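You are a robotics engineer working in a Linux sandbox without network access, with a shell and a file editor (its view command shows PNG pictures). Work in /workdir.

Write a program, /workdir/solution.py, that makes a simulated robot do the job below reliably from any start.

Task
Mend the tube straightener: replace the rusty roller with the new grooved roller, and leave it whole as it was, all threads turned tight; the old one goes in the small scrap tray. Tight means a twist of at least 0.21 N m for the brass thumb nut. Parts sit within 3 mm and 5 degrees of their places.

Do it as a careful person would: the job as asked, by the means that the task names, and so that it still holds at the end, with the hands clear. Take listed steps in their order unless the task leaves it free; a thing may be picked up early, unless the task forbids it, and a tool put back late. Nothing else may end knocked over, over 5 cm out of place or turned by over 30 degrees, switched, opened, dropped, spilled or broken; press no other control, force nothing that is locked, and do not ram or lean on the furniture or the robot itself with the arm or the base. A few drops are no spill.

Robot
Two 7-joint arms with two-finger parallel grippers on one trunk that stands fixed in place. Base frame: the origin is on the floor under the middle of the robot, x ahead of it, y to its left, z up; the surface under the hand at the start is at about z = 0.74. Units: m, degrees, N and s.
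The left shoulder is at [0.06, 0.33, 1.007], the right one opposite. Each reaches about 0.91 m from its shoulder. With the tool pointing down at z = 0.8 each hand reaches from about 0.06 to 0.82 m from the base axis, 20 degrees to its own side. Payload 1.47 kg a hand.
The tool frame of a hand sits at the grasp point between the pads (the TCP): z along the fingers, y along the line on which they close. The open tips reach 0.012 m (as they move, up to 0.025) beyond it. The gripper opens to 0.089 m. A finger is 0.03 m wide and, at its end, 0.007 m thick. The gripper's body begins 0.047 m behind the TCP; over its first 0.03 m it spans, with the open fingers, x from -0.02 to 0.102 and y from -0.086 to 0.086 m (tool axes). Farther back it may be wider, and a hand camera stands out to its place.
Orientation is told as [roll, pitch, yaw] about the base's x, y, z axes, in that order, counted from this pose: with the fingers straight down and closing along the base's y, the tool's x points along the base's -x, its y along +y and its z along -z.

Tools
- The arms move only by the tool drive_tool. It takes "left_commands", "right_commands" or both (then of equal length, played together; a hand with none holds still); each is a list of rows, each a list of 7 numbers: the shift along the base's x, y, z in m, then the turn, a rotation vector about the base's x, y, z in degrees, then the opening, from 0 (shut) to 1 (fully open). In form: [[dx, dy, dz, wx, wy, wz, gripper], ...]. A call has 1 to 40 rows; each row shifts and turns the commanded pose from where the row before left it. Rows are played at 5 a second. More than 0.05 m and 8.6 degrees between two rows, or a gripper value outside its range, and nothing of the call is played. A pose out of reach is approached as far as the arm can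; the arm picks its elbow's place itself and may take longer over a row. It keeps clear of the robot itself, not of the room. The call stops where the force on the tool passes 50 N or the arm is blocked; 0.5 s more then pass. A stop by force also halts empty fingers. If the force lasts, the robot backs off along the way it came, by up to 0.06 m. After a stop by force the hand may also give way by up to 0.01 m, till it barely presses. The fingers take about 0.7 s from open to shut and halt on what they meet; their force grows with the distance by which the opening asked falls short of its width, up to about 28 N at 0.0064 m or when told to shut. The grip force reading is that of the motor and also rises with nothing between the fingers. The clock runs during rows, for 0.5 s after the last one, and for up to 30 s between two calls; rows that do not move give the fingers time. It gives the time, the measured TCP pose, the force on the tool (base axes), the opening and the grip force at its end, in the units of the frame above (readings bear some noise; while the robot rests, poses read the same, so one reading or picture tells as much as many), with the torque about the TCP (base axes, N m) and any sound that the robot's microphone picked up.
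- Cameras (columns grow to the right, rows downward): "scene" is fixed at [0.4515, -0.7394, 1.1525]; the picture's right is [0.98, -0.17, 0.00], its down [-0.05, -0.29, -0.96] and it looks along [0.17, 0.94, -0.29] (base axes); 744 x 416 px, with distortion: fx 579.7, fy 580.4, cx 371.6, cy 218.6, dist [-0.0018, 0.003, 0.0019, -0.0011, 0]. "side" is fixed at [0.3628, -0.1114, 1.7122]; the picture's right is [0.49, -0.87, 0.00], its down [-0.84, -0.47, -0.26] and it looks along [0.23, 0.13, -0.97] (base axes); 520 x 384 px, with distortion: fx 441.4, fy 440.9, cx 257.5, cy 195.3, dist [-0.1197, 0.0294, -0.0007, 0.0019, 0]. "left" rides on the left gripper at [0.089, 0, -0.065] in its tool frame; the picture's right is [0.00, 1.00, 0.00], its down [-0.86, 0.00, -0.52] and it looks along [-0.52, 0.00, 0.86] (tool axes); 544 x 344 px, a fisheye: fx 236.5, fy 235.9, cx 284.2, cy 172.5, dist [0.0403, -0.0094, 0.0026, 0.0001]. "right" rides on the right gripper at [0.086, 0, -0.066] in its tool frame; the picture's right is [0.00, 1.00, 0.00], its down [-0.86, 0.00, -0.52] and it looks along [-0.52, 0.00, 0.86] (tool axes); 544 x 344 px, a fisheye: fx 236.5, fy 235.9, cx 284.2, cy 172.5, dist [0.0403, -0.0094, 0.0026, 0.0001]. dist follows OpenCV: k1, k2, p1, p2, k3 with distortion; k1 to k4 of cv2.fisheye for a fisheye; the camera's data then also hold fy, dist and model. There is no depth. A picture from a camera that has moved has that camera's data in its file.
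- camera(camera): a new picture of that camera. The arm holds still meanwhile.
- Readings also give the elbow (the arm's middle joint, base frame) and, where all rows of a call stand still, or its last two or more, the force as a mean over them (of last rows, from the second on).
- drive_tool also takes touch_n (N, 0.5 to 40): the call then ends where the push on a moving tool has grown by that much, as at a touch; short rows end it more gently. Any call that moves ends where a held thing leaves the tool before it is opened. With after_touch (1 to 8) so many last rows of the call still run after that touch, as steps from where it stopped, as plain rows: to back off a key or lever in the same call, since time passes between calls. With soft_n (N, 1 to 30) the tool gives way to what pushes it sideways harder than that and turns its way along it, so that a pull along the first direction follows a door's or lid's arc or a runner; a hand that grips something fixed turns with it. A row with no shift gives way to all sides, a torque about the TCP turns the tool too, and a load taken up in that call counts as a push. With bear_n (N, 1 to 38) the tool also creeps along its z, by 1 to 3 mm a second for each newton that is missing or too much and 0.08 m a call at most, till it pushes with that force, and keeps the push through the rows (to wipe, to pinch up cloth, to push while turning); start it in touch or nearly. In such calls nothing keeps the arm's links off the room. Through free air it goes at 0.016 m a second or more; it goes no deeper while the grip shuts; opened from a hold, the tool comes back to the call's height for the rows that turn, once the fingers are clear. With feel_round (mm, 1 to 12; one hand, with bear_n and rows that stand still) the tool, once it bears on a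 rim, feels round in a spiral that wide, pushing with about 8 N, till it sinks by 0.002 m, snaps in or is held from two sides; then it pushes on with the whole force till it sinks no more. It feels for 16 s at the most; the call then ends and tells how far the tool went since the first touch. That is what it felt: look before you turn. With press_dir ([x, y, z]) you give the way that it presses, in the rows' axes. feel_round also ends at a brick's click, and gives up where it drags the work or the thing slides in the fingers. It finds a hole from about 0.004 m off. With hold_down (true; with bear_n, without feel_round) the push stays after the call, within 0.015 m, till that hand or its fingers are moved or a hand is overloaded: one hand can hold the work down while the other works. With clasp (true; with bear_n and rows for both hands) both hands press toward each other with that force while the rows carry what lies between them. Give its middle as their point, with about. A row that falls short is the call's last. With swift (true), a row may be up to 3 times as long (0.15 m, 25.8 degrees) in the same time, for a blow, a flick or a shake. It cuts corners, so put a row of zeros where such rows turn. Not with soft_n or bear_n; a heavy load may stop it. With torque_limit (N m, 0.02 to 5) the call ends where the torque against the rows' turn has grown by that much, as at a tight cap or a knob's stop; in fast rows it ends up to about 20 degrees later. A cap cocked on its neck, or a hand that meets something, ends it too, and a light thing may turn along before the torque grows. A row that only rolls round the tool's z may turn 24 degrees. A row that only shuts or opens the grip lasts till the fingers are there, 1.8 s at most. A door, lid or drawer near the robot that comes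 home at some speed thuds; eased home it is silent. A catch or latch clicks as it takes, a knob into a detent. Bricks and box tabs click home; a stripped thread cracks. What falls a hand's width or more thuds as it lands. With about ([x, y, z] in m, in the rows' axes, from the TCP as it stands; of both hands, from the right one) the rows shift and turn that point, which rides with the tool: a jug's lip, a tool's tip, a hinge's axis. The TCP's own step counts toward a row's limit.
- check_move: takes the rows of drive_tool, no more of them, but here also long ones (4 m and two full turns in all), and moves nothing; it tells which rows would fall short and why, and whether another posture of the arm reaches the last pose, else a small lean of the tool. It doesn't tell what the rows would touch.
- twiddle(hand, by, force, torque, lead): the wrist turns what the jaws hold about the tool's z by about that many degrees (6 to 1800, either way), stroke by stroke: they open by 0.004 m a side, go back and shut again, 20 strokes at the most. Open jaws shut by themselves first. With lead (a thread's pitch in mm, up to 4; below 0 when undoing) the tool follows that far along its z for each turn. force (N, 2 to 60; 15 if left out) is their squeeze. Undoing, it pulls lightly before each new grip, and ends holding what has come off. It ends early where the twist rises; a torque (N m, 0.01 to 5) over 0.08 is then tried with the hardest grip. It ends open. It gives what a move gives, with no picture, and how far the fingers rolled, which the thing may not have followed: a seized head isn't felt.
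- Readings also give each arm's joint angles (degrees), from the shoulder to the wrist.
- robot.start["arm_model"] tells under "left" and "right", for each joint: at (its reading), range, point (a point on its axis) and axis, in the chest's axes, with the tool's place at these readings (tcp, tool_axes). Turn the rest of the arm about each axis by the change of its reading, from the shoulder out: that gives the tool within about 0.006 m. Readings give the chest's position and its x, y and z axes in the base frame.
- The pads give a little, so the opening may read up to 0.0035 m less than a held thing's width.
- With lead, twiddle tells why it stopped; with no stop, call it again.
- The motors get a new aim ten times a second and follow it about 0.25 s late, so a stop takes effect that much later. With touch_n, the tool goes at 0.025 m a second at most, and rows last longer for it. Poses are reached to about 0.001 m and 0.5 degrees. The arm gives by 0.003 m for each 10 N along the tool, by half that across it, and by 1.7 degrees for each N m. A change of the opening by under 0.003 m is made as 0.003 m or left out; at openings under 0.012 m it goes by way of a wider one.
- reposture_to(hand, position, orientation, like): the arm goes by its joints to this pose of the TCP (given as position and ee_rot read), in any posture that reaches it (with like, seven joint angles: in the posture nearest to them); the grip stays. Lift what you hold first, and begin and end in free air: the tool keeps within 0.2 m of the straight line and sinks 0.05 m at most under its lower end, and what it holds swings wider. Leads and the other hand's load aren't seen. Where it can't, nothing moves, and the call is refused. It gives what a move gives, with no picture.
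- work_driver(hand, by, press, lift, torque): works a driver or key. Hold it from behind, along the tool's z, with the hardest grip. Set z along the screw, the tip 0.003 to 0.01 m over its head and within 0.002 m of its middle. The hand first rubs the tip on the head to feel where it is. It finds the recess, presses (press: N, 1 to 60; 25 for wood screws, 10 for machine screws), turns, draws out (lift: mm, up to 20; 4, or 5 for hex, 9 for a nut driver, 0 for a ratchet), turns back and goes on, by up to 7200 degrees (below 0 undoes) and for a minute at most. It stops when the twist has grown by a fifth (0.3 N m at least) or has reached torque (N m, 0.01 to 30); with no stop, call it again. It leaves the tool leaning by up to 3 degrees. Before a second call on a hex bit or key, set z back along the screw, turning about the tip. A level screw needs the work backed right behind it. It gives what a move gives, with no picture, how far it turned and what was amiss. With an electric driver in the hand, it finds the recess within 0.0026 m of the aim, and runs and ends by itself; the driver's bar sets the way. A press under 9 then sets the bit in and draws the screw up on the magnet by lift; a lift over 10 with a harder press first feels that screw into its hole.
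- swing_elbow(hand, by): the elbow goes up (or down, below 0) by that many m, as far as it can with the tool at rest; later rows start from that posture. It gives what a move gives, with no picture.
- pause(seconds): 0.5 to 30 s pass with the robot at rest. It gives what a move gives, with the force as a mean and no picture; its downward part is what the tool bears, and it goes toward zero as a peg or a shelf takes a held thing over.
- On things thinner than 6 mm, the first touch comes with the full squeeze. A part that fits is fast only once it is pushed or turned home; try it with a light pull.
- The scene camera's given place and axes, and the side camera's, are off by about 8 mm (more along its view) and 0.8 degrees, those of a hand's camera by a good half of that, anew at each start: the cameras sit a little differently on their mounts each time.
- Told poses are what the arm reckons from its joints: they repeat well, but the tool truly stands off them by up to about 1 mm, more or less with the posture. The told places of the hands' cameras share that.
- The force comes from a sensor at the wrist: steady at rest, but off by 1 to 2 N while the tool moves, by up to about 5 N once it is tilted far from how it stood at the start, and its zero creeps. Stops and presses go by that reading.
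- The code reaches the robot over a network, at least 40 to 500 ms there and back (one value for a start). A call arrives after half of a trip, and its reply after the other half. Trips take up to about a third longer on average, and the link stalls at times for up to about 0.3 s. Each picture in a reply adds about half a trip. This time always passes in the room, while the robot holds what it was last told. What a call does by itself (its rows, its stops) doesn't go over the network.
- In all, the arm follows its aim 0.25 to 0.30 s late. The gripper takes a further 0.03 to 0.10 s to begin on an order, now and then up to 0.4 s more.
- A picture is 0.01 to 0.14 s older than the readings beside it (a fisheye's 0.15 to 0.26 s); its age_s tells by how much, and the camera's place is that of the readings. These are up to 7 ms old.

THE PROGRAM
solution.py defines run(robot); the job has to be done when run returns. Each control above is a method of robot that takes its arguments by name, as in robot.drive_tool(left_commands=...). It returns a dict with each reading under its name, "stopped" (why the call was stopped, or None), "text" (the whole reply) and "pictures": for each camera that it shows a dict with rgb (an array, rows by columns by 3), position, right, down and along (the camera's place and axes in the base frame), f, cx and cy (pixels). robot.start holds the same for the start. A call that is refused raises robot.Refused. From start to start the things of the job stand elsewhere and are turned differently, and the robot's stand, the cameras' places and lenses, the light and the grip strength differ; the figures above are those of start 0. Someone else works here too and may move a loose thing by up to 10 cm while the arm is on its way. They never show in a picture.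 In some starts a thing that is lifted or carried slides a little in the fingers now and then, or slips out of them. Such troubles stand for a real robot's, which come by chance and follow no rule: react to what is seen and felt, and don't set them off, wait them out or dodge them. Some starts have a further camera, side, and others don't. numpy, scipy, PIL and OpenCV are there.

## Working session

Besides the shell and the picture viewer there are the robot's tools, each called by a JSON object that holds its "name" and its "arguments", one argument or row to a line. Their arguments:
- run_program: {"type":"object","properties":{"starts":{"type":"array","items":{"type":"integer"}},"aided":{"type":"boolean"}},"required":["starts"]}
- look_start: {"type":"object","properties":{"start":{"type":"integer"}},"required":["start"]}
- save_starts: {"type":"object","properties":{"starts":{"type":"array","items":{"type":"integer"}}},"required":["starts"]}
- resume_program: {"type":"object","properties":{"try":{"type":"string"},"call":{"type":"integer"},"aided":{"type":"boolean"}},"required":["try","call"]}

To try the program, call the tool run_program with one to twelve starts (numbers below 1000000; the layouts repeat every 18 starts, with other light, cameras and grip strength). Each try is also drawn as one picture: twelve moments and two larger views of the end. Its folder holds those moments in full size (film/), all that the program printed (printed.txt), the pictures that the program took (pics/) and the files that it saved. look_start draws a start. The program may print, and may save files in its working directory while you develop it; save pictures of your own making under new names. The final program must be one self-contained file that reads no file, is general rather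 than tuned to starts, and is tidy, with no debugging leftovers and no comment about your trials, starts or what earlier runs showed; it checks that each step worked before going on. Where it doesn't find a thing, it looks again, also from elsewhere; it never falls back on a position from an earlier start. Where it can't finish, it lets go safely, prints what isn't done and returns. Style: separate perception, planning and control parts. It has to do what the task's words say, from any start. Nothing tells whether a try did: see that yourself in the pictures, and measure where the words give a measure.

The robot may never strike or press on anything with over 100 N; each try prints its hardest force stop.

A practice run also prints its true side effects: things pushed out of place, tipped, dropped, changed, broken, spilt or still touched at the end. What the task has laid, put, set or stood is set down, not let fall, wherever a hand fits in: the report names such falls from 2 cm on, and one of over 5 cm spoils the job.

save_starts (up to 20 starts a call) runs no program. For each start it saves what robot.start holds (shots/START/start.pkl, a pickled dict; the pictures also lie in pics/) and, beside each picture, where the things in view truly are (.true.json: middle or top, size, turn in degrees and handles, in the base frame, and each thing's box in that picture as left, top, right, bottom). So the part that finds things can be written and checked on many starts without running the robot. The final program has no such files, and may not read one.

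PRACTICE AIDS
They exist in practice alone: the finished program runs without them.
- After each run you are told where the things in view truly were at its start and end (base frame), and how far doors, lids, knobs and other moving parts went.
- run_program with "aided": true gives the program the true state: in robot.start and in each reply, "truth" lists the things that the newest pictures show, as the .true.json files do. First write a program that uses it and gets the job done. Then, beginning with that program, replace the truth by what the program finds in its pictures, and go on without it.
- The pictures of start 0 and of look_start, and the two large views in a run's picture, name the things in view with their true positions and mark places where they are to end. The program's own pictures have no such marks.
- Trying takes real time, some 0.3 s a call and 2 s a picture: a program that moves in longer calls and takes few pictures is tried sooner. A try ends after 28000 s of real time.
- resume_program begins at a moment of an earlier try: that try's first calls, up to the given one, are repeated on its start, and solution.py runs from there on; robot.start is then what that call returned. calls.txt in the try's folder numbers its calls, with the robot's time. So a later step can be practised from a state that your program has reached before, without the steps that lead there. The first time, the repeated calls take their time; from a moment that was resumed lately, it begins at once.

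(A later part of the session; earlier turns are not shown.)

```bash
cd /workdir; cat src2/c_perception.py
```

```text
# ======================================================================================
# Perception
# ======================================================================================

# Colours relative to the bench's wood: mean and spread of log(r/g), log(g/b) and log(g).
COLOURS = {
    "wood": ((0.0, 0.0, -0.03), (0.07, 0.065, 0.31)),
    "orange": ((0.3, 0.19, -0.08), (0.12, 0.19, 0.23)),
    "red": ((0.95, 0.1, -0.85), (0.36, 0.25, 0.52)),
    "rust": ((0.25, 0.08, -0.62), (0.09, 0.1, 0.3)),
    "brass": ((-0.02, 0.26, 0.13), (0.07, 0.17, 0.25)),
    "gold": ((0.12, 0.95, -0.3), (0.1, 0.42, 0.28)),
    "steel": ((-0.17, -0.18, 0.2), (0.055, 0.06, 0.28)),
    "black": ((-0.19, -0.25, -0.85), (0.07, 0.07, 0.37)),
    "dark": ((0.0, 0.05, -1.45), (0.2, 0.28, 0.42)),
}
FAINT_EDGE = 3.0     # colour step a pixel (Lab) at which an edge counts half
SLANT = 1.65         # greatest distance at which tumbled parts are told apart, in camera heights
AGREED = 0.45        # share of a model's edges that must lie on the picture's
LIKELY, SURE = 0.3, 0.42     # certainty needed of a thing where it is expected, and elsewhere


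def bench_grid(area, cell):
    """Points of a level grid on the bench, with x down the rows; `area` is middle and half sizes."""
    x, y = (area[i] + cell * np.arange(-round(area[i + 2] / cell), round(area[i + 2] / cell) + 1) for i in (0, 1))
    return np.stack(np.broadcast_arrays(x[:, None], y[None], BENCH), -1)


def pick_pixels(image, pixels):
    return cv2.remap(image, np.ascontiguousarray(pixels, np.float32), None, cv2.INTER_LINEAR)


def doubled(across, down):
    """Vectors of twice the angle, in which opposite directions are the same."""
    return np.stack([across ** 2 - down ** 2, 2 * across * down], -1)


def edge_tensor(image):
    """Per pixel, the doubled colour gradient and its energy."""
    across, down = (cv2.Sobel(image, -1, i, 1 - i, scale=1 / 8) for i in (1, 0))
    return doubled(across, down).sum(-2), np.sum(across ** 2 + down ** 2, -1)


class View:
    """One picture of a hand's fisheye camera. `mount` corrects its told pose (shift, turn in its own axes)."""

    def __init__(self, picture, mount, fingers):
        self.picture = picture
        self.rgb = np.asarray(picture["rgb"], np.uint8)
        self.lab = cv2.cvtColor(self.rgb.astype(np.float32) / 255, cv2.COLOR_RGB2Lab)
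        self.smooth = cv2.GaussianBlur(self.lab, (0, 0), 0.6)
        direction, energy = edge_tensor(self.smooth)
        self.edge_field = direction / (energy + FAINT_EDGE ** 2)[..., None]
        self.told_axes = Rotation.from_matrix(
            np.array([picture["right"], picture["down"], picture["along"]], float)).as_matrix()
        self.set_mount(mount)
        self.open = self.unhidden(fingers)
        self.shares = self.classify()

    def set_mount(self, mount):
        self.origin = np.asarray(self.picture["position"], float) + self.told_axes.T @ mount[:3]
        self.axes = Rotation.from_rotvec(mount[3:]).as_matrix() @ self.told_axes

    def project(self, points, widest=1.1):
        """Pixels (column, row) of points in the base frame."""
        pic = self.picture
        x, y, z = np.moveaxis((np.asarray(points) - self.origin) @ self.axes.T, -1, 0)
        r = np.hypot(x, y) + 1e-12
        angle = np.arctan2(r, z)
        scale = angle * np.polyval([*pic["dist"][3::-1], 1.0], np.minimum(angle, 1.3) ** 2) / r
        pixels = np.stack([pic["f"] * x * scale + pic["cx"], pic["fy"] * y * scale + pic["cy"]], -1)
        return np.where((angle < widest)[..., None], pixels, -1000.0)

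    def unhidden(self, solids, level=0.0):
        """An image that is 1 where none of the solids hides, or stands on, a plane at this height."""
        mask = np.ones(self.rgb.shape[:2], np.float32)
        for solid in solids:
            pixels = self.project(np.maximum(solid.outline(), [-np.inf, -np.inf, level]), widest=math.pi)
            cv2.fillConvexPoly(mask, cv2.convexHull(np.round(pixels).astype(np.int32)), 0.0)
        return cv2.erode(mask, np.ones((3, 3), np.uint8), borderValue=0)

    def shows(self, pixels):
        return pick_pixels(self.open, np.reshape(pixels, (-1, *np.shape(pixels)[-2:]))).reshape(
            np.shape(pixels)[:-1]) > 0.99

    def colour_features(self):
        """Per pixel, the logs of red over green, green over blue and green, less those of the bench's wood."""
        r, g, b = np.moveaxis(np.log(cv2.GaussianBlur(self.rgb.astype(np.float32), (0, 0), 0.7) + 8), -1, 0)
        features = np.stack([r - g, g - b, g], -1)
        grid = bench_grid((*WORK_AREA[:2], 0.6 * WORK_AREA[2], 0.8 * WORK_AREA[3]), 0.01)
        pixels = self.project(grid)
        samples = pick_pixels(features, pixels)
        wood = self.shows(pixels) & np.all(np.abs(samples[..., :2] - 0.25) < 0.2, -1)
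        if not wood.any():
            raise Trouble("the camera does not see the bench")
        distance = np.linalg.norm(grid - self.origin, axis=-1)
        return features - np.median(samples[wood & (distance <= np.median(distance[wood]))], 0)

    def classify(self):
        """For each colour, an image of how likely each pixel is of it."""
        features = self.colour_features()
        fits = {name: (1 + np.sum(((features - mean) / sigma) ** 2, -1) / 6) ** -4.5 / np.prod(sigma)
                for name, (mean, sigma) in COLOURS.items()}
        fits["wood"] *= 2.5
        total = sum(fits.values())
        return {name: (fit / total).astype(np.float32) for name, fit in fits.items()}

    def share(self, colours, points):
        """How likely each point of a two-dimensional array shows one of the colours."""
        return pick_pixels(sum(self.shares[name] for name in colours), self.project(points))

    def level_edges(self, grid):
        """The edge field as it would lie on a level grid."""
        pixels = self.project(grid)
        direction, energy = edge_tensor(pick_pixels(self.smooth, pixels))
        strength = np.linalg.norm(pick_pixels(self.edge_field, pixels), axis=-1)
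        return direction * (strength / (energy + 1e-6))[..., None]


def spot(view, kind, area, cell, yaws, floor=0.0, hidden=(), slant=math.inf):
    """The level poses at which a kind's colours and edges match best, as (score, pose), best first."""
    size = int(max(np.hypot(*points[:, :2].T).max() for _, points in [*kind.pattern, (None, kind.edges)]) / cell) + 2
    grid = bench_grid((*area[:2], area[2] + size * cell, area[3] + size * cell), cell) + floor * UP
    upper = kind.edges[kind.edges[:, 2] > kind.height - 0.0075]
    top = np.median(upper[:, 2])
    clear = view.unhidden(hidden, BENCH + floor + top) * view.open
    steep = np.linalg.norm(grid - view.origin, axis=-1) < slant * (view.origin[2] - BENCH)

    def seen(z):
        return steep & (pick_pixels(clear, view.project(grid + z * UP)) > 0.99)

    def levels(points):
        return top + 0.004 * np.round((points[:, 2] - top) / 0.004)

    def gather(images, points, weights):
        """Per cell, the weighted mean of what lies at the points; `images` are by height."""
        total = 0.0
        for z, image in images.items():
            kernel, level = np.zeros((2 * size + 1, 2 * size + 1), np.float32), levels(points) == z
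            np.add.at(kernel, tuple(np.round(points[level, :2] / cell).astype(int).T + size), weights[level])
            total = total + cv2.filter2D(np.float32(image), -1, kernel)[size:-size, size:-size]
        return total / len(points)

    shares = [{z: np.where(seen(z), view.share(colours, grid + z * UP), 0.2) for z in np.unique(levels(points))}
              for colours, points in kind.pattern]
    fields = {z: view.level_edges(grid + z * UP) * seen(z)[..., None] for z in np.unique(levels(upper))}
    scores = []
    for yaw in yaws:
        turned = Pose.level(0, 0, 0, yaw)
        edges = place_edges(turned, upper)
        normals = doubled(edges[:, 3], -edges[:, 4]) / (edges[:, 3:4] ** 2 + edges[:, 4:5] ** 2 + 1e-9)
        layers = [sum(gather({z: field[..., i] for z, field in fields.items()}, edges, normals[:, i]) for i in (0, 1))]
        layers += [gather(images, place_edges(turned, points), np.ones(len(points)))
                   for (_, points), images in zip(kind.pattern, shares)]
        scores.append(np.exp(np.mean(np.log(np.maximum(layers, 0) + 0.05), 0)))
    best, turn = np.max(scores, 0), np.argmax(scores, 0)
    peaks = np.argwhere(best >= cv2.dilate(best, np.ones((size | 1, size | 1), np.uint8)))
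    peaks = sorted(map(tuple, peaks), key=lambda peak: -best[peak])[:3]
    return [(float(best[i, j]), Pose.level(*grid[i + size, j + size], yaws[turn[i, j]])) for i, j in peaks]


def visible_edges(view, pose, edges, solids):
    """Those of a model's edges that the camera sees past the fingers and the given solids."""
    points = pose.place(edges[:, :3])
    rays = view.origin - points
    along = points[:, None] + (rays / np.linalg.norm(rays, axis=1, keepdims=True))[:, None] * np.geomspace(
        0.003, 0.09, 24)[:, None]
    return edges[view.shows(view.project(points)) & (distance_to(solids, along).min(1) > 0)]


def find_edges(view, edges, reach):
    """For each model edge point, the nearest strong colour step across it: pixel, normal and strength."""
    pixels = view.project(edges[:, :3])
    along = view.project(edges[:, :3] + 1e-4 * edges[:, 3:]) - pixels
    along /= np.linalg.norm(along, axis=1, keepdims=True) + 1e-12
    normal = np.stack([along[:, 1], -along[:, 0]], -1)
    offsets = np.arange(-reach - 1, reach + 1.01, 0.25)
    across = pixels[:, None] + normal[:, None] * offsets[:, None]
    profile = sum(pick_pixels(view.lab, across + along[:, None] * shift) for shift in (-1, 0, 1)) / 3
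    step = np.linalg.norm(profile[:, 4:] - profile[:, :-4], axis=-1)
    offsets = offsets[2:-2]
    middle = step[:, 1:-1]
    peaks = (middle >= step[:, :-2]) & (middle > step[:, 2:])
    merit = peaks * np.minimum(middle, 25) * np.exp(-0.5 * (offsets[1:-1] / reach) ** 2)
    best, rows = merit.argmax(1) + 1, np.arange(len(edges))
    before, top, after = (step[rows, best + i] for i in (-1, 0, 1))
    fine = 0.125 * (after - before) / np.maximum(2 * top - before - after, 1e-6)
    found = pixels + normal * (offsets[best] + np.clip(fine, -0.25, 0.25))[:, None]
    alike = np.sum(pick_pixels(view.edge_field, found[None])[0] * doubled(*normal.T), -1)
    return found, normal, np.maximum(alike, 0) * (merit.max(1) > 0) * view.shows(found)


def settle(sights, matches, change, freedom, spread_px):
    """Robust least squares of `change` on fixed edge matches; `freedom` is each entry's prior spread."""
    free = np.flatnonzero(freedom)
    strength = np.concatenate([m[2] for m in matches])

    def misfit(c):
        return np.concatenate([np.sum((view.project(edges[:, :3], math.pi) - found) * normal, 1)
                               for (view, edges), (found, normal, _) in zip(sights(c), matches)])

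    for _ in range(4):
        residual = misfit(change)
        slopes = np.stack([(misfit(change + 1e-6 * np.eye(len(change))[i]) - residual) / 1e-6 for i in free], 1)
        weight = strength / (1 + (residual / spread_px) ** 2) ** 2
        prior = 1 / freedom[free] ** 2
        step = np.linalg.solve(slopes.T @ (slopes * weight[:, None]) + np.diag(prior),
                               -slopes.T @ (weight * residual) - prior * change[free])
        change = change.copy()
        change[free] += step
    return change, float(np.mean(strength * (np.abs(misfit(change)) < 1.0)))


def fit_edges(sights, freedom, reaches, change):
    """Fit `change` so that `sights(change)`, a list of (view, edges), lies on the pictures' edges."""
    for reach in reaches:
        matches = [find_edges(view, edges, reach) for view, edges in sights(change)]
        change, agreement = settle(sights, matches, change, np.asarray(freedom, float), max(0.8, reach / 2))
    return change, agreement


def fit_pose(view, pose, edges, freedom, reaches=(4, 3, 2, 1.5), solids=()):
    """Refine a pose on a model's edges; gives it with the share of the visible edges that agree."""
    seen = visible_edges(view, pose, edges, solids)
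    if len(seen) < min(0.3 * len(edges), 60):
        return pose, 0.0
    change, agreement = fit_edges(lambda c: [(view, place_edges(pose.nudged(c), seen))], freedom, reaches, np.zeros(6))
    return pose.nudged(change), agreement
```

```bash
cd /workdir; cat src2/d_scene.py src2/e_planning.py
```

```text
def fit_standing(view, pose, kind, solids):
    """Refine the pose of a part that stands on a level floor, among other solids."""
    body = [Solid(pose.carry(solid.pose), solid.half) for solid in kind.body]
    return fit_pose(view, pose, kind.edges, [0.004, 0.004, 0, 0, 0, 0.1 * bool(kind.period)], solids=solids + body)


def measure_held(view, tool, kind, hold):
    """Refine `hold`, a held part's pose in the tool frame; None if the part has slid down or swung."""
    frame = Pose(tool.place(hold.place([0, 0, kind.height])), tool.axes)
    part = frame.relative(tool.carry(hold))
    edges, turn = place_edges(part, kind.edges), 0.02 * bool(kind.period)
    free, agreement = fit_pose(view, frame, edges, [0.004, 0.002, 0.003, 0, 0.1, turn], (6, 4, 3, 2, 1.5))
    moved = frame.relative(free)
    if agreement < AGREED or abs(moved.origin[2]) > 0.0025 or moved.lean > 4:
        return None
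    frame, _ = fit_pose(view, frame.at(*moved.origin[:2], 0), edges, [0.003, 0.003, 0, 0, 0, turn])
    return tool.relative(frame.carry(part))


@dataclass(eq=False)
class Thing:
    """One part. It sits on the straightener's pins at `seat`, lies loose at `pose`, or is held or lost."""
    kind: Kind
    home: tuple = None       # where it belongs; like the seat, a point in the straightener's frame
    seat: tuple = None
    pose: Pose = None
    disturbed: bool = False
    tumbled: Kind = None     # how it lies, if not as it should

    @property
    def shape(self):
        return self.tumbled or self.kind

    @property
    def proud(self):
        """How far over its home it sits."""
        return self.seat[2] - self.home[2]


class Scene:
    """What is believed about the straightener and the loose things, and how pictures update it."""

    def __init__(self):
        def seated(kind, places, z):
            return [Thing(kind, (*place, z), (*place, z)) for place in places]

        self.base = None
        self.rollers = seated(NEW_ROLLER, LONG_ROW + SHORT_ROW, ROLLER_SEAT)
        self.bars = seated(LONG_BAR, [LONG_ROW[1]], BAR_SEAT) + seated(SHORT_BAR, [(SHORT_ROW[0][0], 0.0)], BAR_SEAT)
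        self.nuts = seated(NUT, STUDS, NUT_SEAT)
        self.spare, self.tray = Thing(NEW_ROLLER), Thing(TRAY)
        self.things = [*self.rollers, *self.bars, *self.nuts, self.spare, self.tray]

    # ---- what stands where

    def pose_of(self, thing):
        return self.base.at(*thing.seat) if thing.seat else thing.pose

    def part_solids(self, without=()):
        """The solids of all parts whose place is known; the tray counts with its four walls."""
        solids = [thing.shape.solid(self.pose_of(thing)) for thing in self.things
                  if self.pose_of(thing) and thing is not self.tray and thing not in without]
        solids += [Solid(self.base.at(*stud, STUD_TOP - 0.015), (0.004, 0.015)) for stud in STUDS]
        if self.tray.pose and self.tray not in without:
            (x, y), z = TRAY.half, TRAY.height / 2
            for side in (-1, 1):
                solids += [Solid(self.tray.pose.at(side * (x - 0.002), 0, z), (0.002, y, z)),
                           Solid(self.tray.pose.at(0, side * (y - 0.002), z), (x, 0.002, z))]
        return solids

    def solids(self, without=()):
        feet = Solid(self.base.at(*BASE_MIDDLE, 0.008), (0.028, 0.137, 0.008))
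        return [BASE.solid(self.base.at(*BASE_MIDDLE, 0)), feet] + self.part_solids(without)

    def in_tray(self, point):
        return bool(self.tray.pose) and all(np.abs(self.tray.pose.local(point)[:2]) < TRAY.half)

    # ---- the straightener

    def base_edges(self):
        """Edges of the straightener and of those parts that still sit on it as they did."""
        return np.vstack([BASE.edges] + [thing.kind.edges + [*thing.seat, 0, 0, 0]
                                         for thing in self.things if thing.seat and not thing.disturbed])

    def spot_base(self, views):
        """Take the straightener's rough pose from the view that shows it best; tells whether one does."""
        score, pose = max((spot(view, BASE, WORK_AREA, 0.005, np.arange(0, 360, 6))[0] for view in views),
                          key=lambda match: match[0])
        if score > 0.4:
            self.base = pose
        return score > 0.4

    def calibrate(self, views):
        """Fit a camera's mount and the straightener's pose together; gives the mount, or None."""
        edges, base, found = self.base_edges(), self.base, []
        for view in views:
            self.base = spot(view, BASE, (*base.origin[:2], 0.04, 0.04), 0.002, base.yaw + np.arange(-6, 7, 2))[0][1]
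            seen = visible_edges(view, self.base, edges, self.part_solids())
            pose, agreement = fit_pose(view, self.base, edges, [0.005] * 3 + [0.015] * 3, (7, 5, 3, 2, 1.5),
                                       self.part_solids())
            if agreement > AGREED:
                found.append((view, seen, find_edges(view, place_edges(pose, seen), 1.5)))
        self.base = base
        if len(found) < 3:
            return None

        def sights(change):
            for view, _, _ in found:
                view.set_mount(change[:6])
            return [(view, place_edges(base.nudged(change[6:]), seen)) for view, seen, _ in found]

        freedom, change = np.array([0.006] * 3 + [0.012] * 3 + [0.02, 0.02, 0, 0, 0, 0.1]), np.zeros(12)
        for spread_px in (20, 2):
            change, _ = settle(sights, [matches for _, _, matches in found], change, freedom, spread_px)
        change, agreement = fit_edges(sights, freedom, (2, 1.5), change)
        if agreement < AGREED:
            return None
        self.base = base.nudged(change[6:])
        return change[:6]

    def refit_base(self, view, held=()):
        """Refine the straightener's pose as this view shows it; tells whether that worked."""
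        pose, agreement = fit_pose(view, self.base, self.base_edges(), [0.002, 0.002, 0.0005, 0, 0, 0.01],
                                   solids=self.part_solids() + list(held))
        if agreement > AGREED:
            self.base = Pose.level(*pose.origin[:2], BENCH, pose.yaw)
        return agreement > AGREED

    def rusty_roller(self, views):
        """The roller on the straightener whose top is clearly the most rust-coloured, or None."""
        def rust(roller):
            pose, others = self.pose_of(roller), self.part_solids([roller])
            seen = [(view, visible_edges(view, pose, RUSTY_ROLLER.pattern[0][1], others)) for view in views]
            return np.mean([view.share(("rust",), pose.place(points[None, :, :3])).mean()
                            for view, points in seen if len(points) > 4] or [0.0])

        ranked = sorted(self.rollers, key=rust)
        return ranked[-1] if rust(ranked[-1]) > 2 * rust(ranked[-2]) else None

    # ---- single parts

    def see_on_pins(self, thing, view):
        """Update how high a part sits on the pins of its home; tells whether it is seen there."""
        if not thing.home or any(other.seat and other.home == thing.home for other in self.things if other is not thing):
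            return False
        home, others = self.base.at(*thing.home), self.part_solids([thing])
        fits = [fit_pose(view, home.at(0, 0, z), thing.kind.edges, [0.0003, 0.0003, 0.003, 0, 0, 0], (3, 2, 1.5), others)
                for z in np.arange(0.0, STUD_TOP - thing.home[2] + 0.004, 0.004)]
        pose, agreement = max(fits, key=lambda fit: fit[1])
        if agreement > AGREED:
            thing.seat, thing.pose, thing.tumbled = (*thing.home[:2], pose.origin[2] - BENCH), None, None
        return agreement > AGREED

    def find(self, thing, view, area, floor=0.0, held=()):
        """Where and how a loose thing lies within the area on a floor at this height, as (certainty, pose, shape)."""
        others = [solid for solid in self.solids(without=[thing]) if solid.top > BENCH + floor + 0.002] + list(held)
        matches = []
        for shape in (thing.kind, *(thing.kind.tumbled if floor < 0.01 else ())):
            cell, step = (0.003, 4) if max(shape.half) > 0.05 else (0.0012, 15)
            yaws = np.arange(0, min(shape.period, 180) or 1, step)
            slant = math.inf if shape is thing.kind else SLANT
            for score, rough in spot(view, shape, area, cell, yaws, floor, others, slant):
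                for turn in np.arange(0, shape.period or 1, 180):
                    pose, agreement = fit_standing(view, Pose.level(*rough.origin, rough.yaw + turn), shape, others)
                    matches.append((score * agreement / shape.clarity, pose, shape))
        return max(matches, key=lambda match: match[0])

    def adopt(self, thing, match, needed):
        """Believe a match if it is certain enough; tells whether it is."""
        certainty, pose, shape = match
        if certainty > needed:
            thing.seat, thing.pose, thing.tumbled = None, pose, None if shape is thing.kind else shape
            if thing is not self.tray and self.in_tray(pose.origin):
                pose.origin[2] = BENCH + TRAY_FLOOR
        return certainty > needed

    def see_nearby(self, thing, view, held=()):
        """Update a loose thing's pose from a view of where it was; tells whether it is there or close by."""
        x, y, z = thing.pose.origin
        return any(self.adopt(thing, self.find(thing, view, (x, y, half, half), z - BENCH, held), needed)
                   for half, needed in ((0.015, LIKELY), (0.13, SURE)))

    def see_anywhere(self, thing, views):
        """Look for a thing all over the bench, in the tray and on the straightener; tells whether it is found."""
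        matches = [self.find(thing, view, WORK_AREA) for view in views]
        if thing.home:
            matches += [self.find(thing, view, (*self.base.place([*BASE_MIDDLE, 0])[:2], 0.12, 0.12), floor)
                        for view in views for floor in LEDGES]
        return self.adopt(thing, max(matches, key=lambda match: match[0]), SURE)


# ======================================================================================
# Planning
# ======================================================================================

TRAVEL = BENCH + 0.13        # tool height at which hands and what they hold clear the straightener
TURNED_OVER = 70             # lean of the tool that puts a held part down on its next side
WRIST_TURNS = np.arange(30, 286, 15)     # yaws that a wrist holds well, counted toward its own side


class Reach:
    """How far one arm reaches, from the robot's own model of it."""

    def __init__(self, start, side):
        model = start["arm_model"][side]
        shoulder, elbow, wrist = (np.array(model["point"][joint]) for joint in (1, 3, 5))
        offset = np.array(model["tool_axes"]) @ (model["tcp"] - wrist)
        self.shoulder = start["chest position"] + shoulder
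        self.length = np.linalg.norm(elbow - shoulder) + np.linalg.norm(wrist - elbow) - 0.006
        self.wrist_back, self.wrist_aside = offset[2], math.hypot(*offset[:2])

    def spare(self, tool):
        """How much farther the arm could stretch with the tool at this pose."""
        x, y, z = tool.local(self.shoulder)
        return self.length - math.hypot(math.hypot(x, y) - self.wrist_aside, z + self.wrist_back)

    def limited(self, position, yaw, tilt):
        """The position, drawn level toward the shoulder until it is within reach."""
        position = np.array(position, float)
        inward = (self.shoulder - position) * [1, 1, 0] / apart(self.shoulder, position)
        for _ in range(4):
            position += inward * max(0.0, -self.spare(tool_pose(position, yaw, tilt)))
        return position


def tool_pose(position, yaw, tilt=0.0):
    return Pose(np.array(position, float), attitude(yaw, tilt).as_matrix() @ TOOL_DOWN)


@dataclass
class Grip:
    """A hand's pose about a part, and the opening with which it comes and goes."""
    hand: object
    position: np.ndarray
    yaw: float
    tilt: float
    gap: float

    @property
    def tool(self):
        return tool_pose(self.position, self.yaw, self.tilt)

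    @property
    def above(self):
        return np.array([*self.position[:2], TRAVEL])

    def in_reach(self):
        return all(self.hand.reach.spare(tool_pose(position, self.yaw, self.tilt)) > 0
                   for position in (self.position, self.above))


def grips_on(hand, kind, pose, tilt, gap):
    """All grips of one hand with this lean, within its reach, on a level part."""
    least, most = (WRIST_TURNS[0], WRIST_TURNS[-1]) if tilt < 50 else (75, 135)
    yaws = wrap(pose.yaw, 180) + np.arange(-270, 271, 180) if kind.period else hand.sign * WRIST_TURNS
    lean = math.radians(abs(tilt))
    height = kind.tips + tip_reach(kind.width) * math.cos(lean) + 0.015 * math.sin(lean)
    for yaw in yaws:
        back = -0.012 * tool_pose(pose.origin, yaw, tilt).axes[:, 2] * [1, 1, 0]
        grip = Grip(hand, pose.origin + back + height * UP, float(yaw), tilt, gap)
        if least <= hand.sign * yaw <= most and grip.in_reach():
            yield grip


def turns_wrong_way(grip, kind, pose):
    """Whether leaning the tool from this grip would bring the collar of a nut on its rim up, not down."""
    return kind.period == 360 and grip.tool.axes[:, 0] @ pose.axes[:, 1] > 0


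def unseen_ground(scene, pose):
    """A slope behind the work, which stands for whatever leans there, such as the instruction card."""
    foot = max(pose.origin[0] + 0.04, scene.base.place([*BASE_MIDDLE, 0])[0] + 0.09)
    return Solid(Pose(np.array([foot, pose.origin[1], BENCH]), attitude(0, 30).as_matrix()).at(0.2, 0, 0), (0.2, 1, 1))


def grip_cost(grip, obstacles):
    """Lower for a grip with room round it, an upright tool and little turning of the wrist."""
    room = distance_to(obstacles, np.vstack([solid.outline() for solid in hand_solids(grip.tool, grip.gap)])).min()
    cramped = 10 * max(0.0, 1 - room / 0.012) + 100 * (room < 0)
    return cramped + abs(grip.tilt) / 10 + abs(grip.hand.sign * grip.yaw - 90) / 300


def plan_pick(scene, hands, working, thing, serves):
    """The best grip on a thing; `serves(hand, tilt)` tells whether a grip would do for its goal too."""
    kind, pose = thing.shape, scene.pose_of(thing)
    obstacles = scene.solids(without=[thing]) + [unseen_ground(scene, pose)]
    options = []
    for hand in hands:
        for tilt in (0,) if thing.seat else kind.tilts:
            detour = (0 if thing.tumbled or serves(hand, tilt) else 20) + 0.5 * (hand is not working)
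            for play in (0.012,) if thing.seat else (0.024, 0.012):
                for grip in grips_on(hand, kind, pose, tilt, kind.width + play):
                    stretch = 3 * max(0.0, 1 - hand.reach.spare(grip.tool) / 0.06)
                    awkward = stretch + 100 * (0.024 - play) + 20 * turns_wrong_way(grip, kind, pose)
                    options.append((grip_cost(grip, obstacles) + detour + awkward, grip))
    cost, grip = min(options, key=lambda option: option[0], default=(math.inf, None))
    if cost >= 100:
        raise Trouble(f"no hand can get at the {thing.kind.name}")
    return grip


def plan_place(scene, hand, thing, poses, tilt):
    """The best of some (cost, pose) places for what a hand holds, as (grip, pose); None if none will do."""
    best = (100.0, None)
    for cost, pose in sorted(poses, key=lambda place: place[0]):
        if cost >= best[0]:
            break
        obstacles = scene.solids(without=[thing]) + [unseen_ground(scene, pose)]
        for grip in grips_on(hand, thing.shape, pose, tilt, thing.shape.width + 0.012):
            best = min(best, (cost + grip_cost(grip, obstacles), (grip, pose)), key=lambda option: option[0])
    return best[1]


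def parking_places(scene, hands, thing, taken):
    """Clear places on the bench by the straightener, as (cost, pose); `taken` are places to shun."""
    obstacles = scene.solids(without=[thing])
    middle = scene.base.place([*BASE_MIDDLE, 0])
    places = []
    for x, y, z in bench_grid((middle[0] - 0.05, middle[1], 0.08, 0.34), 0.02).reshape(-1, 3):
        pose = Pose.level(x, y, z, scene.base.yaw)
        room = distance_to(obstacles, thing.shape.solid(pose).outline(0.016)).min()
        if room > 0.025 and all(apart(pose.origin, other) > 0.08 for other in taken):
            beyond = sum(hand.reach.spare(tool_pose((x, y, TRAVEL), 0)) < 0.02 for hand in hands)
            places.append((10 * apart(pose.origin, middle) + 4 * max(0.0, 1 - room / 0.055) + 3 * beyond, pose))
    return places


def tray_places(scene):
    """Places on the tray's floor, as (cost, pose), the middle first."""
    return [(200 * math.hypot(x, y), scene.tray.pose.at(x, y, TRAY_FLOOR))
            for x in (-0.015, 0, 0.015) for y in (-0.03, 0, 0.03)]


def toppling_push(scene, thing, grip):
    """The level shift of fingers astride a bar on its edge that lays it flat, toward the side with more room."""
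    obstacles, solid = scene.solids(without=[thing]), thing.shape.solid(thing.pose)
    way = max((side * grip.tool.axes[:, 1] for side in (-1, 1)),
              key=lambda way: distance_to(obstacles, solid.outline() + 0.02 * way).min())
    return way * ((grip.gap - thing.shape.width) / 2 + 0.014)


def nearest_hand(hands, point):
    return min(hands, key=lambda hand: apart(hand.reach.shoulder, point))


def view_from(hand, target, yaw, height):
    """A tool position within reach from which the hand's camera looks at a point of the bench."""
    aside = attitude(yaw).apply([0.089 - 0.35 * (height + 0.065 - BENCH), 0, 0])
    return hand.reach.limited([target[0] + aside[0], target[1] + aside[1], height], yaw, 0)
```

```bash
cd /workdir; cat src2/f_control.py
```

```text
# ======================================================================================
# Control
# ======================================================================================

class Hand:
    """One arm. Rows are steps from the commanded pose, which is never told, so `aim` keeps track of it."""

    def __init__(self, robot, side):
        self.robot, self.side, self.sign = robot, side, 1 if side == "left" else -1
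        self.reach = Reach(robot.start, side)
        self.reply = robot.start
        self.mount = None
        self.opening = 1.0
        self.load, self.hold = None, None    # the held thing, and its pose in the tool frame
        self.resync()

    def reading(self, name):
        return self.reply[f"{self.side}_{name}"]

    @property
    def position(self):
        return np.array(self.reading("position"))

    @property
    def rotation(self):
        return Rotation.from_euler("xyz", self.reading("ee_rot"), degrees=True)

    @property
    def tool(self):
        return Pose(self.position, self.rotation.as_matrix() @ TOOL_DOWN)

    @property
    def gap(self):
        return self.reading("finger_gap")

    @property
    def held(self):
        """The pose of what the hand holds."""
        return self.tool.carry(self.hold)

    def resync(self):
        """Take the measured pose for the commanded one."""
        self.aim, self.aim_rotation, self.doubt = self.position, self.rotation, 0.001 ** 2
        wrist = self.sign * (self.reading("joint angles")[6] + 145)
        self.yaw = wrist + wrap(self.tool.yaw - wrist)
        self.tilt = math.degrees(math.asin(self.tool.axes[2, 0]))

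    def play(self, rows, **options):
        """Play rows of shift and turn; tells whether a touch ended them. Other stops are troubles."""
        for first in range(0, len(rows), 40):
            part = np.array(rows[first:first + 40], float)
            commands = {f"{self.side}_commands": [[*row, self.opening] for row in part.tolist()]}
            self.reply = self.robot.drive_tool(**commands, **options)
            stop = self.reply["stopped"] or ""
            if stop or "bear_n" in options or "out of reach" in self.reply["text"]:
                self.resync()
                if "as was asked" in stop or ("bear_n" in options and "left the tool" not in stop):
                    return True
                raise Trouble(f"the {self.side} hand was stopped: {stop or 'out of reach'}")
            for row in part:
                self.aim = self.aim + row[:3]
                self.aim_rotation = Rotation.from_rotvec(row[3:], degrees=True) * self.aim_rotation
        return False

    def rows_to(self, position, yaw, tilt, step=0.025):
        start, end = np.array([*self.aim, self.yaw, self.tilt]), np.array([*position, yaw, tilt])
        count = math.ceil(max(np.linalg.norm((end - start)[:3]) / step, (np.linalg.norm((end - start)[3:]) + 1) / 7.8))
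        rows, last, last_rotation = [], self.aim, self.aim_rotation
        for waypoint in np.linspace(start, end, count + 1)[1:]:
            point, rotation = self.reach.limited(waypoint[:3], *waypoint[3:]), attitude(*waypoint[3:])
            rows.append([*(point - last), *(rotation * last_rotation.inv()).as_rotvec(degrees=True)])
            last, last_rotation = point, rotation
        return rows

    def move(self, position, yaw=None, tilt=None, step=0.025, **options):
        """Go straight to a pose; tells whether a touch ended the move."""
        yaw, tilt = self.yaw if yaw is None else yaw, self.tilt if tilt is None else tilt
        distance = np.linalg.norm(position - self.aim)
        touched = self.play(self.rows_to(position, yaw, tilt, step), **options)
        if not touched:
            self.yaw, self.tilt = yaw, tilt
            if distance > 0.002 and not options:
                self.learn_aim()
        return touched

    def learn_aim(self):
        """After a move through free air, draw the believed aim toward the measured pose."""
        self.doubt += 0.00012 ** 2
        gain = self.doubt / (self.doubt + 0.00035 ** 2)
        self.aim, self.doubt = self.aim + gain * (self.position - self.aim), self.doubt * (1 - gain)
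        error = (self.rotation * self.aim_rotation.inv()).as_rotvec()
        self.aim_rotation = Rotation.from_rotvec(0.3 * error) * self.aim_rotation

    def rise(self, height=TRAVEL):
        if self.aim[2] < height - 0.002:
            self.move([*self.aim[:2], height], step=0.01)

    def travel(self, position, yaw, tilt=0.0):
        """Go to a pose at or over the travel height, rising first."""
        self.rise()
        rows = [[*map(float, row), self.opening] for row in self.rows_to(position, yaw, tilt)[:40]]
        if "every row is in reach" not in self.robot.check_move(**{f"{self.side}_commands": rows})["text"]:
            self.rise(TRAVEL + 0.08)
            self.unfold([*position[:2], TRAVEL + 0.08], yaw, tilt)
        self.move(position, yaw, tilt)

    def unfold(self, position, yaw, tilt=0.0):
        """Go to a pose high over the bench with the elbow up and ahead, where no joint is near its end."""
        position = self.reach.limited(position, yaw, tilt)
        ahead, aside, _ = position - self.reach.shoulder
        inward = -self.sign * math.degrees(math.atan2(aside, ahead))
        self.reply = self.robot.reposture_to(
            hand=self.side, position=position.tolist(),
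            orientation=attitude(yaw, tilt).as_euler("xyz", degrees=True).tolist(),
            like=[inward - 15, 15, 15, 100, 0, 70, self.sign * yaw + inward - 180])
        self.resync()

    def lower(self, position, touch=5.0, step=0.005):
        """Go down to a position with care; tells whether the hand touched something on the way."""
        return self.move(position, step=step, touch_n=touch)

    def grip(self, gap):
        self.opening = min(1.0, gap / FULL_GAP)
        self.play([np.zeros(6)])

    def release(self, gap):
        self.load = None
        self.grip(gap)
        self.rise()

    def roll(self, by):
        count = math.ceil(abs(by) / 22.5)
        self.play([[0, 0, 0, 0, 0, by / count]] * count)
        self.yaw += by

    def feel_in(self, push):
        """Bear down and feel round for the hole."""
        self.play([np.zeros(6)] * 10, bear_n=push, feel_round=3)

    def twiddle(self, by):
        """Turn a nut on, stroke by stroke; tells whether the twist rose to that of a tight nut."""
        self.reply = self.robot.twiddle(hand=self.side, by=by, force=15, lead=1000 * NUT_PITCH, torque=NUT_TWIST)
        self.resync()
        self.opening = self.gap / FULL_GAP
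        return "rose to the torque" in (self.reply["stopped"] or "")

    def holds(self, kind):
        return abs(self.gap - kind.width) < 0.004

    def view_of(self, picture):
        return View(picture, np.zeros(6) if self.mount is None else self.mount, finger_solids(self.tool, self.gap))

    def look(self):
        self.reply = self.robot.pause(seconds=0.5)
        return self.view_of(self.robot.camera(camera=self.side)["pictures"][self.side])

    def unpark(self):
        self.unfold(self.reach.shoulder + [0.48, -0.18 * self.sign, -0.02], 45 * self.sign)

    def park(self):
        self.rise(TRAVEL + 0.05)
        self.opening = 1.0
        self.move(self.reach.shoulder + [0.27, 0.07 * self.sign, 0.02], 30 * self.sign, 0.0)
```

```bash
cd /workdir; cat src2/g_job.py
```

```text
# ======================================================================================
# The job
# ======================================================================================

TRIES = 5


def anyhow(hand, tilt):
    return True


class Job:
    def __init__(self, robot):
        self.robot = robot
        self.hands = [Hand(robot, "left"), Hand(robot, "right")]
        self.working = None
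        self.scene = Scene()
        self.rusty, self.bar, self.nuts = None, None, []     # the parts that have to come off

    def use(self, hand):
        """Make this the working hand, with the other one out of its way."""
        if hand is not self.working:
            for other in self.hands:
                if other is not hand:
                    other.park()
            hand.unpark()
            self.working = hand
        return hand

    # ---- looking

    def views_of(self, target, turns=(30, 160), height=TRAVEL + 0.05):
        """Views of a place of the bench from several sides."""
        hand = self.use(nearest_hand(self.hands, target))
        hand.opening = 1.0
        for turn in turns:
            hand.travel(view_from(hand, target, hand.sign * turn, height), hand.sign * turn)
            yield hand.look()

    def sweep(self, near=None):
        """Views, first of a given place and then of the whole bench."""
        if near is not None:
            yield from self.views_of(near, (90, 30, 160))
        for y in (-0.2, -0.42, 0.05, 0.3):
            yield from self.views_of((WORK_AREA[0], y))

    def search(self, thing, near=None):
        thing.seat, thing.pose = None, None
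        for view in self.sweep(near):
            if self.scene.see_on_pins(thing, view) or self.scene.see_anywhere(thing, [view]):
                return
        raise Trouble(f"the {thing.kind.name} was not found")

    def calibrate(self, hand):
        """Find how the hand's camera sits on its mount, from views all round the straightener."""
        self.use(hand)
        views = []
        for turns in ((25, 20, 95, 170), (220, 130, 55)):
            for turn in turns:
                target = self.scene.base.place([0.02, 0.0 if views else 0.08 * hand.sign, 0.0])
                yaw, height = hand.sign * turn, TRAVEL + (0.005 if views else 0.07)
                hand.travel(view_from(hand, target, yaw, height), yaw)
                views.append(hand.look())
            for view in views:
                view.set_mount(np.zeros(6))
            hand.mount = self.scene.calibrate(views)
            if hand.mount is not None:
                for view in views:
                    view.set_mount(hand.mount)
                return views
        raise Trouble(f"the {hand.side} camera could not be calibrated")

    def check_load(self, hand):
        """See that the held part is still in the fingers as it was taken; gives the view."""
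        view, kind = hand.look(), hand.load.kind
        hold = measure_held(view, hand.tool, kind, hand.hold) if hand.holds(kind) else None
        if hold is None:
            raise Trouble(f"the {kind.name} has slipped in the fingers")
        hand.hold = hold
        return view

    def check_on_pins(self, thing):
        """Measure how high a part sits on its pins, from where the hand is and if need be from elsewhere."""
        view = self.working.look()
        self.scene.refit_base(view)
        if not self.scene.see_on_pins(thing, view):
            self.search(thing, self.scene.base.place(thing.home))
        if not thing.seat:
            raise Trouble(f"the {thing.kind.name} is not on its pins")

    # ---- taking and setting down

    def approach(self, thing, serves=anyhow):
        """Bring a hand's open fingers round a thing, as it is seen from close by; gives the grip."""
        scene = self.scene
        for _ in range(TRIES):
            grip = plan_pick(scene, self.hands, self.working, thing, serves)
            shape, planned = thing.shape, scene.pose_of(thing)
            hand = self.use(grip.hand)
            hand.opening = grip.gap / FULL_GAP
            hand.travel(grip.above, grip.yaw, grip.tilt)
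            view = hand.look()
            if thing.seat:
                scene.refit_base(view)
            elif not scene.see_nearby(thing, view):
                self.search(thing, planned.origin)
                continue
            pose = scene.pose_of(thing)
            turn = wrap(pose.yaw - planned.yaw, shape.period) if shape.period else 0.0
            if thing.shape is not shape or apart(pose.origin, planned.origin) > 0.008 or abs(turn) > 8:
                continue
            grip.position += pose.origin - planned.origin
            grip.yaw += turn
            hand.move(grip.above, grip.yaw)
            if not hand.lower(grip.position) or hand.position[2] < grip.position[2] + 0.002:
                return grip
        raise Trouble(f"the fingers did not get round the {thing.kind.name}")

    def lift(self, thing, grip):
        """With the fingers round a thing, get it into the hand and up to the travel height."""
        hand = grip.hand
        if thing.kind is NUT and thing.seat:
            self.unscrew(hand, thing, grip)
        else:
            hand.grip(0)
            if not hand.holds(thing.kind):
                raise Trouble(f"the fingers missed the {thing.kind.name}")
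            hand.hold = hand.tool.relative(self.scene.pose_of(thing))
        if thing.seat and hand.move(grip.above, step=0.005, touch_n=18):
            raise Trouble(f"the {thing.kind.name} does not come off")
        hand.load, thing.seat, thing.pose, thing.disturbed = thing, None, None, True
        hand.rise()

    def turn_over(self, thing, grip):
        """With the fingers round a tumbled part, give it a quarter turn and see how it lies then."""
        hand = grip.hand
        if thing.kind.period:
            hand.move(grip.position + toppling_push(self.scene, thing, grip), step=0.003, touch_n=8)
            hand.rise()
        else:
            tilt = 0 if turns_wrong_way(grip, thing.shape, thing.pose) else TURNED_OVER
            self.lift(thing, grip)
            self.lay_aside(hand, tilt)
        self.search(thing, thing.pose.origin)

    def take(self, thing, serves=anyhow):
        """Get a thing into a hand, the right way up; gives the hand."""
        for _ in range(TRIES):
            grip = self.approach(thing, serves)
            if not thing.tumbled:
                self.lift(thing, grip)
                self.check_load(grip.hand)
                return grip.hand
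            self.turn_over(thing, grip)
        raise Trouble(f"the {thing.kind.name} does not come to lie the right way up")

    def set_down(self, hand, grip, pose):
        """Lower what the hand holds until it stands at the pose, and let go; tells whether it does."""
        thing = hand.load
        hand.travel(grip.above, grip.yaw, grip.tilt)
        solids = [thing.shape.solid(hand.held), *finger_solids(hand.tool, hand.gap)]
        down = hand.aim[2] + pose.origin[2] - min(solid.outline()[:, 2].min() for solid in solids)
        hand.lower([*grip.position[:2], down + 0.008])
        touched = hand.lower([*grip.position[:2], down - 0.008], touch=3.0, step=0.002)
        if not hand.holds(thing.kind):
            raise Trouble(f"the {thing.kind.name} has slipped out")
        if not touched or hand.position[2] > down + 0.013:
            hand.rise()
            return False
        standing = thing.shape.solid(hand.held).pose
        thing.pose = Pose.level(*standing.origin[:2], pose.origin[2], standing.yaw)
        hand.release(grip.gap)
        return True

    def lay_aside(self, hand, tilt=None):
        """Set what the hand holds down on a clear place of the bench, as it was taken or with another lean."""
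        thing, taken = hand.load, []
        for _ in range(TRIES):
            places = parking_places(self.scene, self.hands, thing, taken)
            place = plan_place(self.scene, hand, thing, places, hand.tilt if tilt is None else tilt)
            if place is None:
                break
            if self.set_down(hand, *place):
                return
            taken.append(place[1].origin)
        raise Trouble(f"there is no clear place for the {thing.kind.name}")

    def fetch(self, thing, serves):
        """Get a thing into a grip that does for its goal, by way of the bench where the first does not."""
        for _ in range(3):
            hand = self.take(thing, serves)
            if serves(hand, hand.tilt):
                return hand
            self.lay_aside(hand)
        raise Trouble(f"no hand can bring the {thing.kind.name} to its place")

    def recover(self, thing):
        """After a setback, empty the hand and find the thing again."""
        hand = self.working
        if hand.load and hand.holds(thing.kind):
            self.lay_aside(hand)
        else:
            near = hand.position
            hand.release(max(hand.gap, thing.kind.width + 0.012))
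            self.search(thing, near)

    def insist(self, step, thing):
        """Do a step on a thing, and after each setback do it again from where things then stand."""
        for attempt in range(TRIES):
            try:
                if attempt:
                    self.recover(thing)
                return step(thing)
            except (Trouble, self.robot.Refused) as trouble:
                if attempt == TRIES - 1:
                    raise
                print(f"Trying again: {trouble}")

    # ---- work on the straightener

    def unscrew(self, hand, nut, grip):
        """Turn a nut by half turns until it lifts off its stud, and keep hold of it."""
        start = 130 * hand.sign - 90
        for stroke in range(24):
            proud = min(nut.proud + stroke * NUT_PITCH / 2, THREAD)
            hand.move(grip.position + (proud - nut.proud) * UP, step=0.004)
            hand.roll(start - hand.yaw)
            hand.grip(0)
            if not hand.holds(NUT):
                raise Trouble("the fingers missed the thumb nut")
            nut.disturbed = True
            hand.roll(180)
            if proud > THREAD - 0.6 * NUT_PITCH:
                hand.hold = hand.tool.relative(self.scene.base.at(*nut.home).at(0, 0, proud + NUT_PITCH / 2))
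                if not hand.move(hand.aim + 0.016 * UP, step=0.002, touch_n=6) and hand.holds(NUT):
                    return
            hand.grip(grip.gap)
        raise Trouble("the thumb nut does not come off")

    def line_up(self, hand):
        """Hover with the held part just over its pins and bring it in line by sight."""
        scene, kind = self.scene, hand.load.kind
        for _ in range(3):
            hand.move(hand.aim + (BENCH + STUD_TOP + 0.006 - hand.held.origin[2]) * UP, step=0.006)
            if not scene.refit_base(self.check_load(hand), [kind.solid(hand.held)]):
                raise Trouble("the straightener is not seen clearly")
            error = scene.base.place(hand.load.home) - hand.held.origin
            turn = wrap(scene.base.yaw - hand.held.yaw, kind.period) if kind.period else 0.0
            hand.move([*(hand.position + error)[:2], hand.aim[2]], hand.yaw + turn)
            if math.hypot(*error[:2]) < 0.002 and abs(turn) < 1:
                return

    def slide_on(self, hand, allowed):
        """Lower the held part over its pins until it is at most `allowed` over its home, and let go."""
        scene, thing = self.scene, hand.load
        place = plan_place(scene, hand, thing, [(0.0, scene.base.at(*thing.home))], 0)
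        if place is None:
            raise Trouble(f"the {thing.kind.name} cannot be brought to its pins")
        grip = place[0]
        hand.travel(grip.above, grip.yaw)
        for _ in range(3):
            self.line_up(hand)
            home = hand.aim[2] + BENCH + thing.home[2] - hand.held.origin[2]
            hand.lower([*hand.aim[:2], home - 0.004], step=0.002)
            for _ in range(2):
                if hand.position[2] > home + allowed:
                    hand.feel_in(8)
                    hand.lower([*hand.aim[:2], home - 0.004], step=0.002)
            if hand.position[2] < home + allowed:
                thing.seat = thing.home
                return hand.release(grip.gap)
        raise Trouble(f"the {thing.kind.name} does not go over its pins")

    def take_off(self, thing):
        if thing.seat or thing.pose.origin[2] > BENCH + 0.001:
            self.lay_aside(self.take(thing))

    def put_on(self, thing):
        """Put a part on its pins: a nut on the start of its thread, the others all the way down."""
        def serves(hand, tilt):
            return tilt < 5 and any(grips_on(hand, thing.kind, self.scene.base.at(*thing.home), 0, 0.0))

        allowed = 0.003 + THREAD * (thing.kind is NUT)
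        if not thing.seat or thing.proud > allowed:
            self.slide_on(self.fetch(thing, serves), allowed)
            self.check_on_pins(thing)
            if thing.proud > allowed:
                raise Trouble(f"the {thing.kind.name} does not sit right")

    def fasten(self, nut):
        """Screw a nut down until its twist is that of a tight one, and see that it is home."""
        self.put_on(nut)
        grip = self.approach(nut)
        hand = grip.hand
        for call in range(8):
            sunk = min(2 * call * NUT_PITCH, max(0.0, nut.proud))
            hand.move(grip.position - sunk * UP, 90 * hand.sign, 0.0, step=0.004)
            if hand.twiddle(720):
                break
        else:
            raise Trouble("a thumb nut does not come tight")
        hand.release(grip.gap)
        hand.move(grip.above, 90 * hand.sign, 0.0)
        self.check_on_pins(nut)
        if nut.proud > 0.0015:
            self.take_off(nut)
            raise Trouble("a thumb nut binds before it is home")

    def sight_tray(self, hand):
        """Update the tray's pose from where the hand is; tells whether it was seen."""
        view = hand.look()
        held = [hand.load.kind.solid(hand.held)] if hand.load else []
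        return self.scene.see_nearby(self.scene.tray, view, held)

    def scrap(self, roller):
        """Set a roller down in the tray, unless it is seen there already."""
        scene = self.scene

        def in_reach(hand, tilt):
            return plan_place(scene, hand, roller, tray_places(scene), tilt)

        if not (roller.pose and scene.in_tray(roller.pose.origin)):
            hand = self.fetch(roller, in_reach)
            for _ in range(TRIES):
                before, place = scene.tray.pose, in_reach(hand, hand.tilt)
                if place is None:
                    break
                hand.travel(place[0].above + 0.03 * UP, place[0].yaw, place[0].tilt)
                if not self.sight_tray(hand):
                    break
                if apart(scene.tray.pose.origin, before.origin) < 0.008 and self.set_down(hand, *place):
                    break
            if hand.load:
                self.lay_aside(hand)
        self.check_scrap(roller)

    def check_scrap(self, roller):
        scene = self.scene
        view = next(self.views_of(scene.tray.pose.origin, [90], TRAVEL + 0.02))
        if not scene.see_nearby(scene.tray, view):
            self.search(scene.tray, scene.tray.pose.origin)
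        if not scene.see_nearby(roller, view):
            self.search(roller, roller.pose.origin)
        if not (roller.pose and scene.in_tray(roller.pose.origin)):
            raise Trouble("the rusty roller is not in the tray")

    # ---- the steps

    def survey(self):
        """Find the straightener, calibrate both hand cameras on it and find the loose things."""
        scene = self.scene
        views = [hand.view_of(self.robot.start["pictures"][hand.side]) for hand in self.hands]
        if not scene.spot_base(views) and not any(scene.spot_base([view]) for view in self.sweep()):
            raise Trouble("the straightener was not found")
        views = [view for hand in self.hands for view in self.calibrate(hand)]
        self.rusty = scene.rusty_roller(views)
        if self.rusty is None:
            raise Trouble("no roller looks rusty")
        self.rusty.kind, scene.spare.home = RUSTY_ROLLER, self.rusty.home
        self.bar = next(bar for bar in scene.bars if bar.home[0] == self.rusty.home[0])
        self.nuts = [nut for nut in scene.nuts if nut.home[0] == self.rusty.home[0]]
        for thing in (scene.tray, scene.spare):
            if not scene.see_anywhere(thing, views):
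                self.search(thing)

    def steps(self):
        """The job's steps in their order, as (what is to be done, function)."""
        def each(step, things):
            return lambda: [self.insist(step, thing) for thing in things()]

        return [
            ("find the straightener, the tray and the new roller", self.survey),
            ("take off the nuts and the tie bar", each(self.take_off, lambda: [*self.nuts, self.bar])),
            ("put the rusty roller in the tray", each(self.scrap, lambda: [self.rusty])),
            ("fit the new roller and the tie bar", each(self.put_on, lambda: [self.scene.spare, self.bar])),
            ("screw all nuts tight",
             each(self.fasten, lambda: sorted(self.scene.nuts, key=lambda nut: nut not in self.nuts))),
            ("see that the rusty roller is still in the tray", each(self.scrap, lambda: [self.rusty])),
        ]

    def clear_hands(self):
        """Set down whatever is still held and draw the working hand back."""
        hand = self.working
        if hand and hand.load and hand.holds(hand.load.kind):
            self.lay_aside(hand)
        if hand:
            hand.release(min(hand.gap + 0.012, FULL_GAP))
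            hand.park()


def run(robot):
    job = Job(robot)
    left_to_do = job.steps()
    try:
        while left_to_do:
            left_to_do[0][1]()
            left_to_do.pop(0)
    except (Trouble, robot.Refused) as trouble:
        print(f"Stopped: {trouble}")
        print("Not done: " + "; ".join(name for name, _ in left_to_do))
    try:
        job.clear_hands()
    except (Trouble, robot.Refused) as trouble:
        print(f"The hands could not be drawn clear: {trouble}")
    if not left_to_do:
        print("The new roller is in, all nuts are tight and the rusty roller is in the tray.")
```

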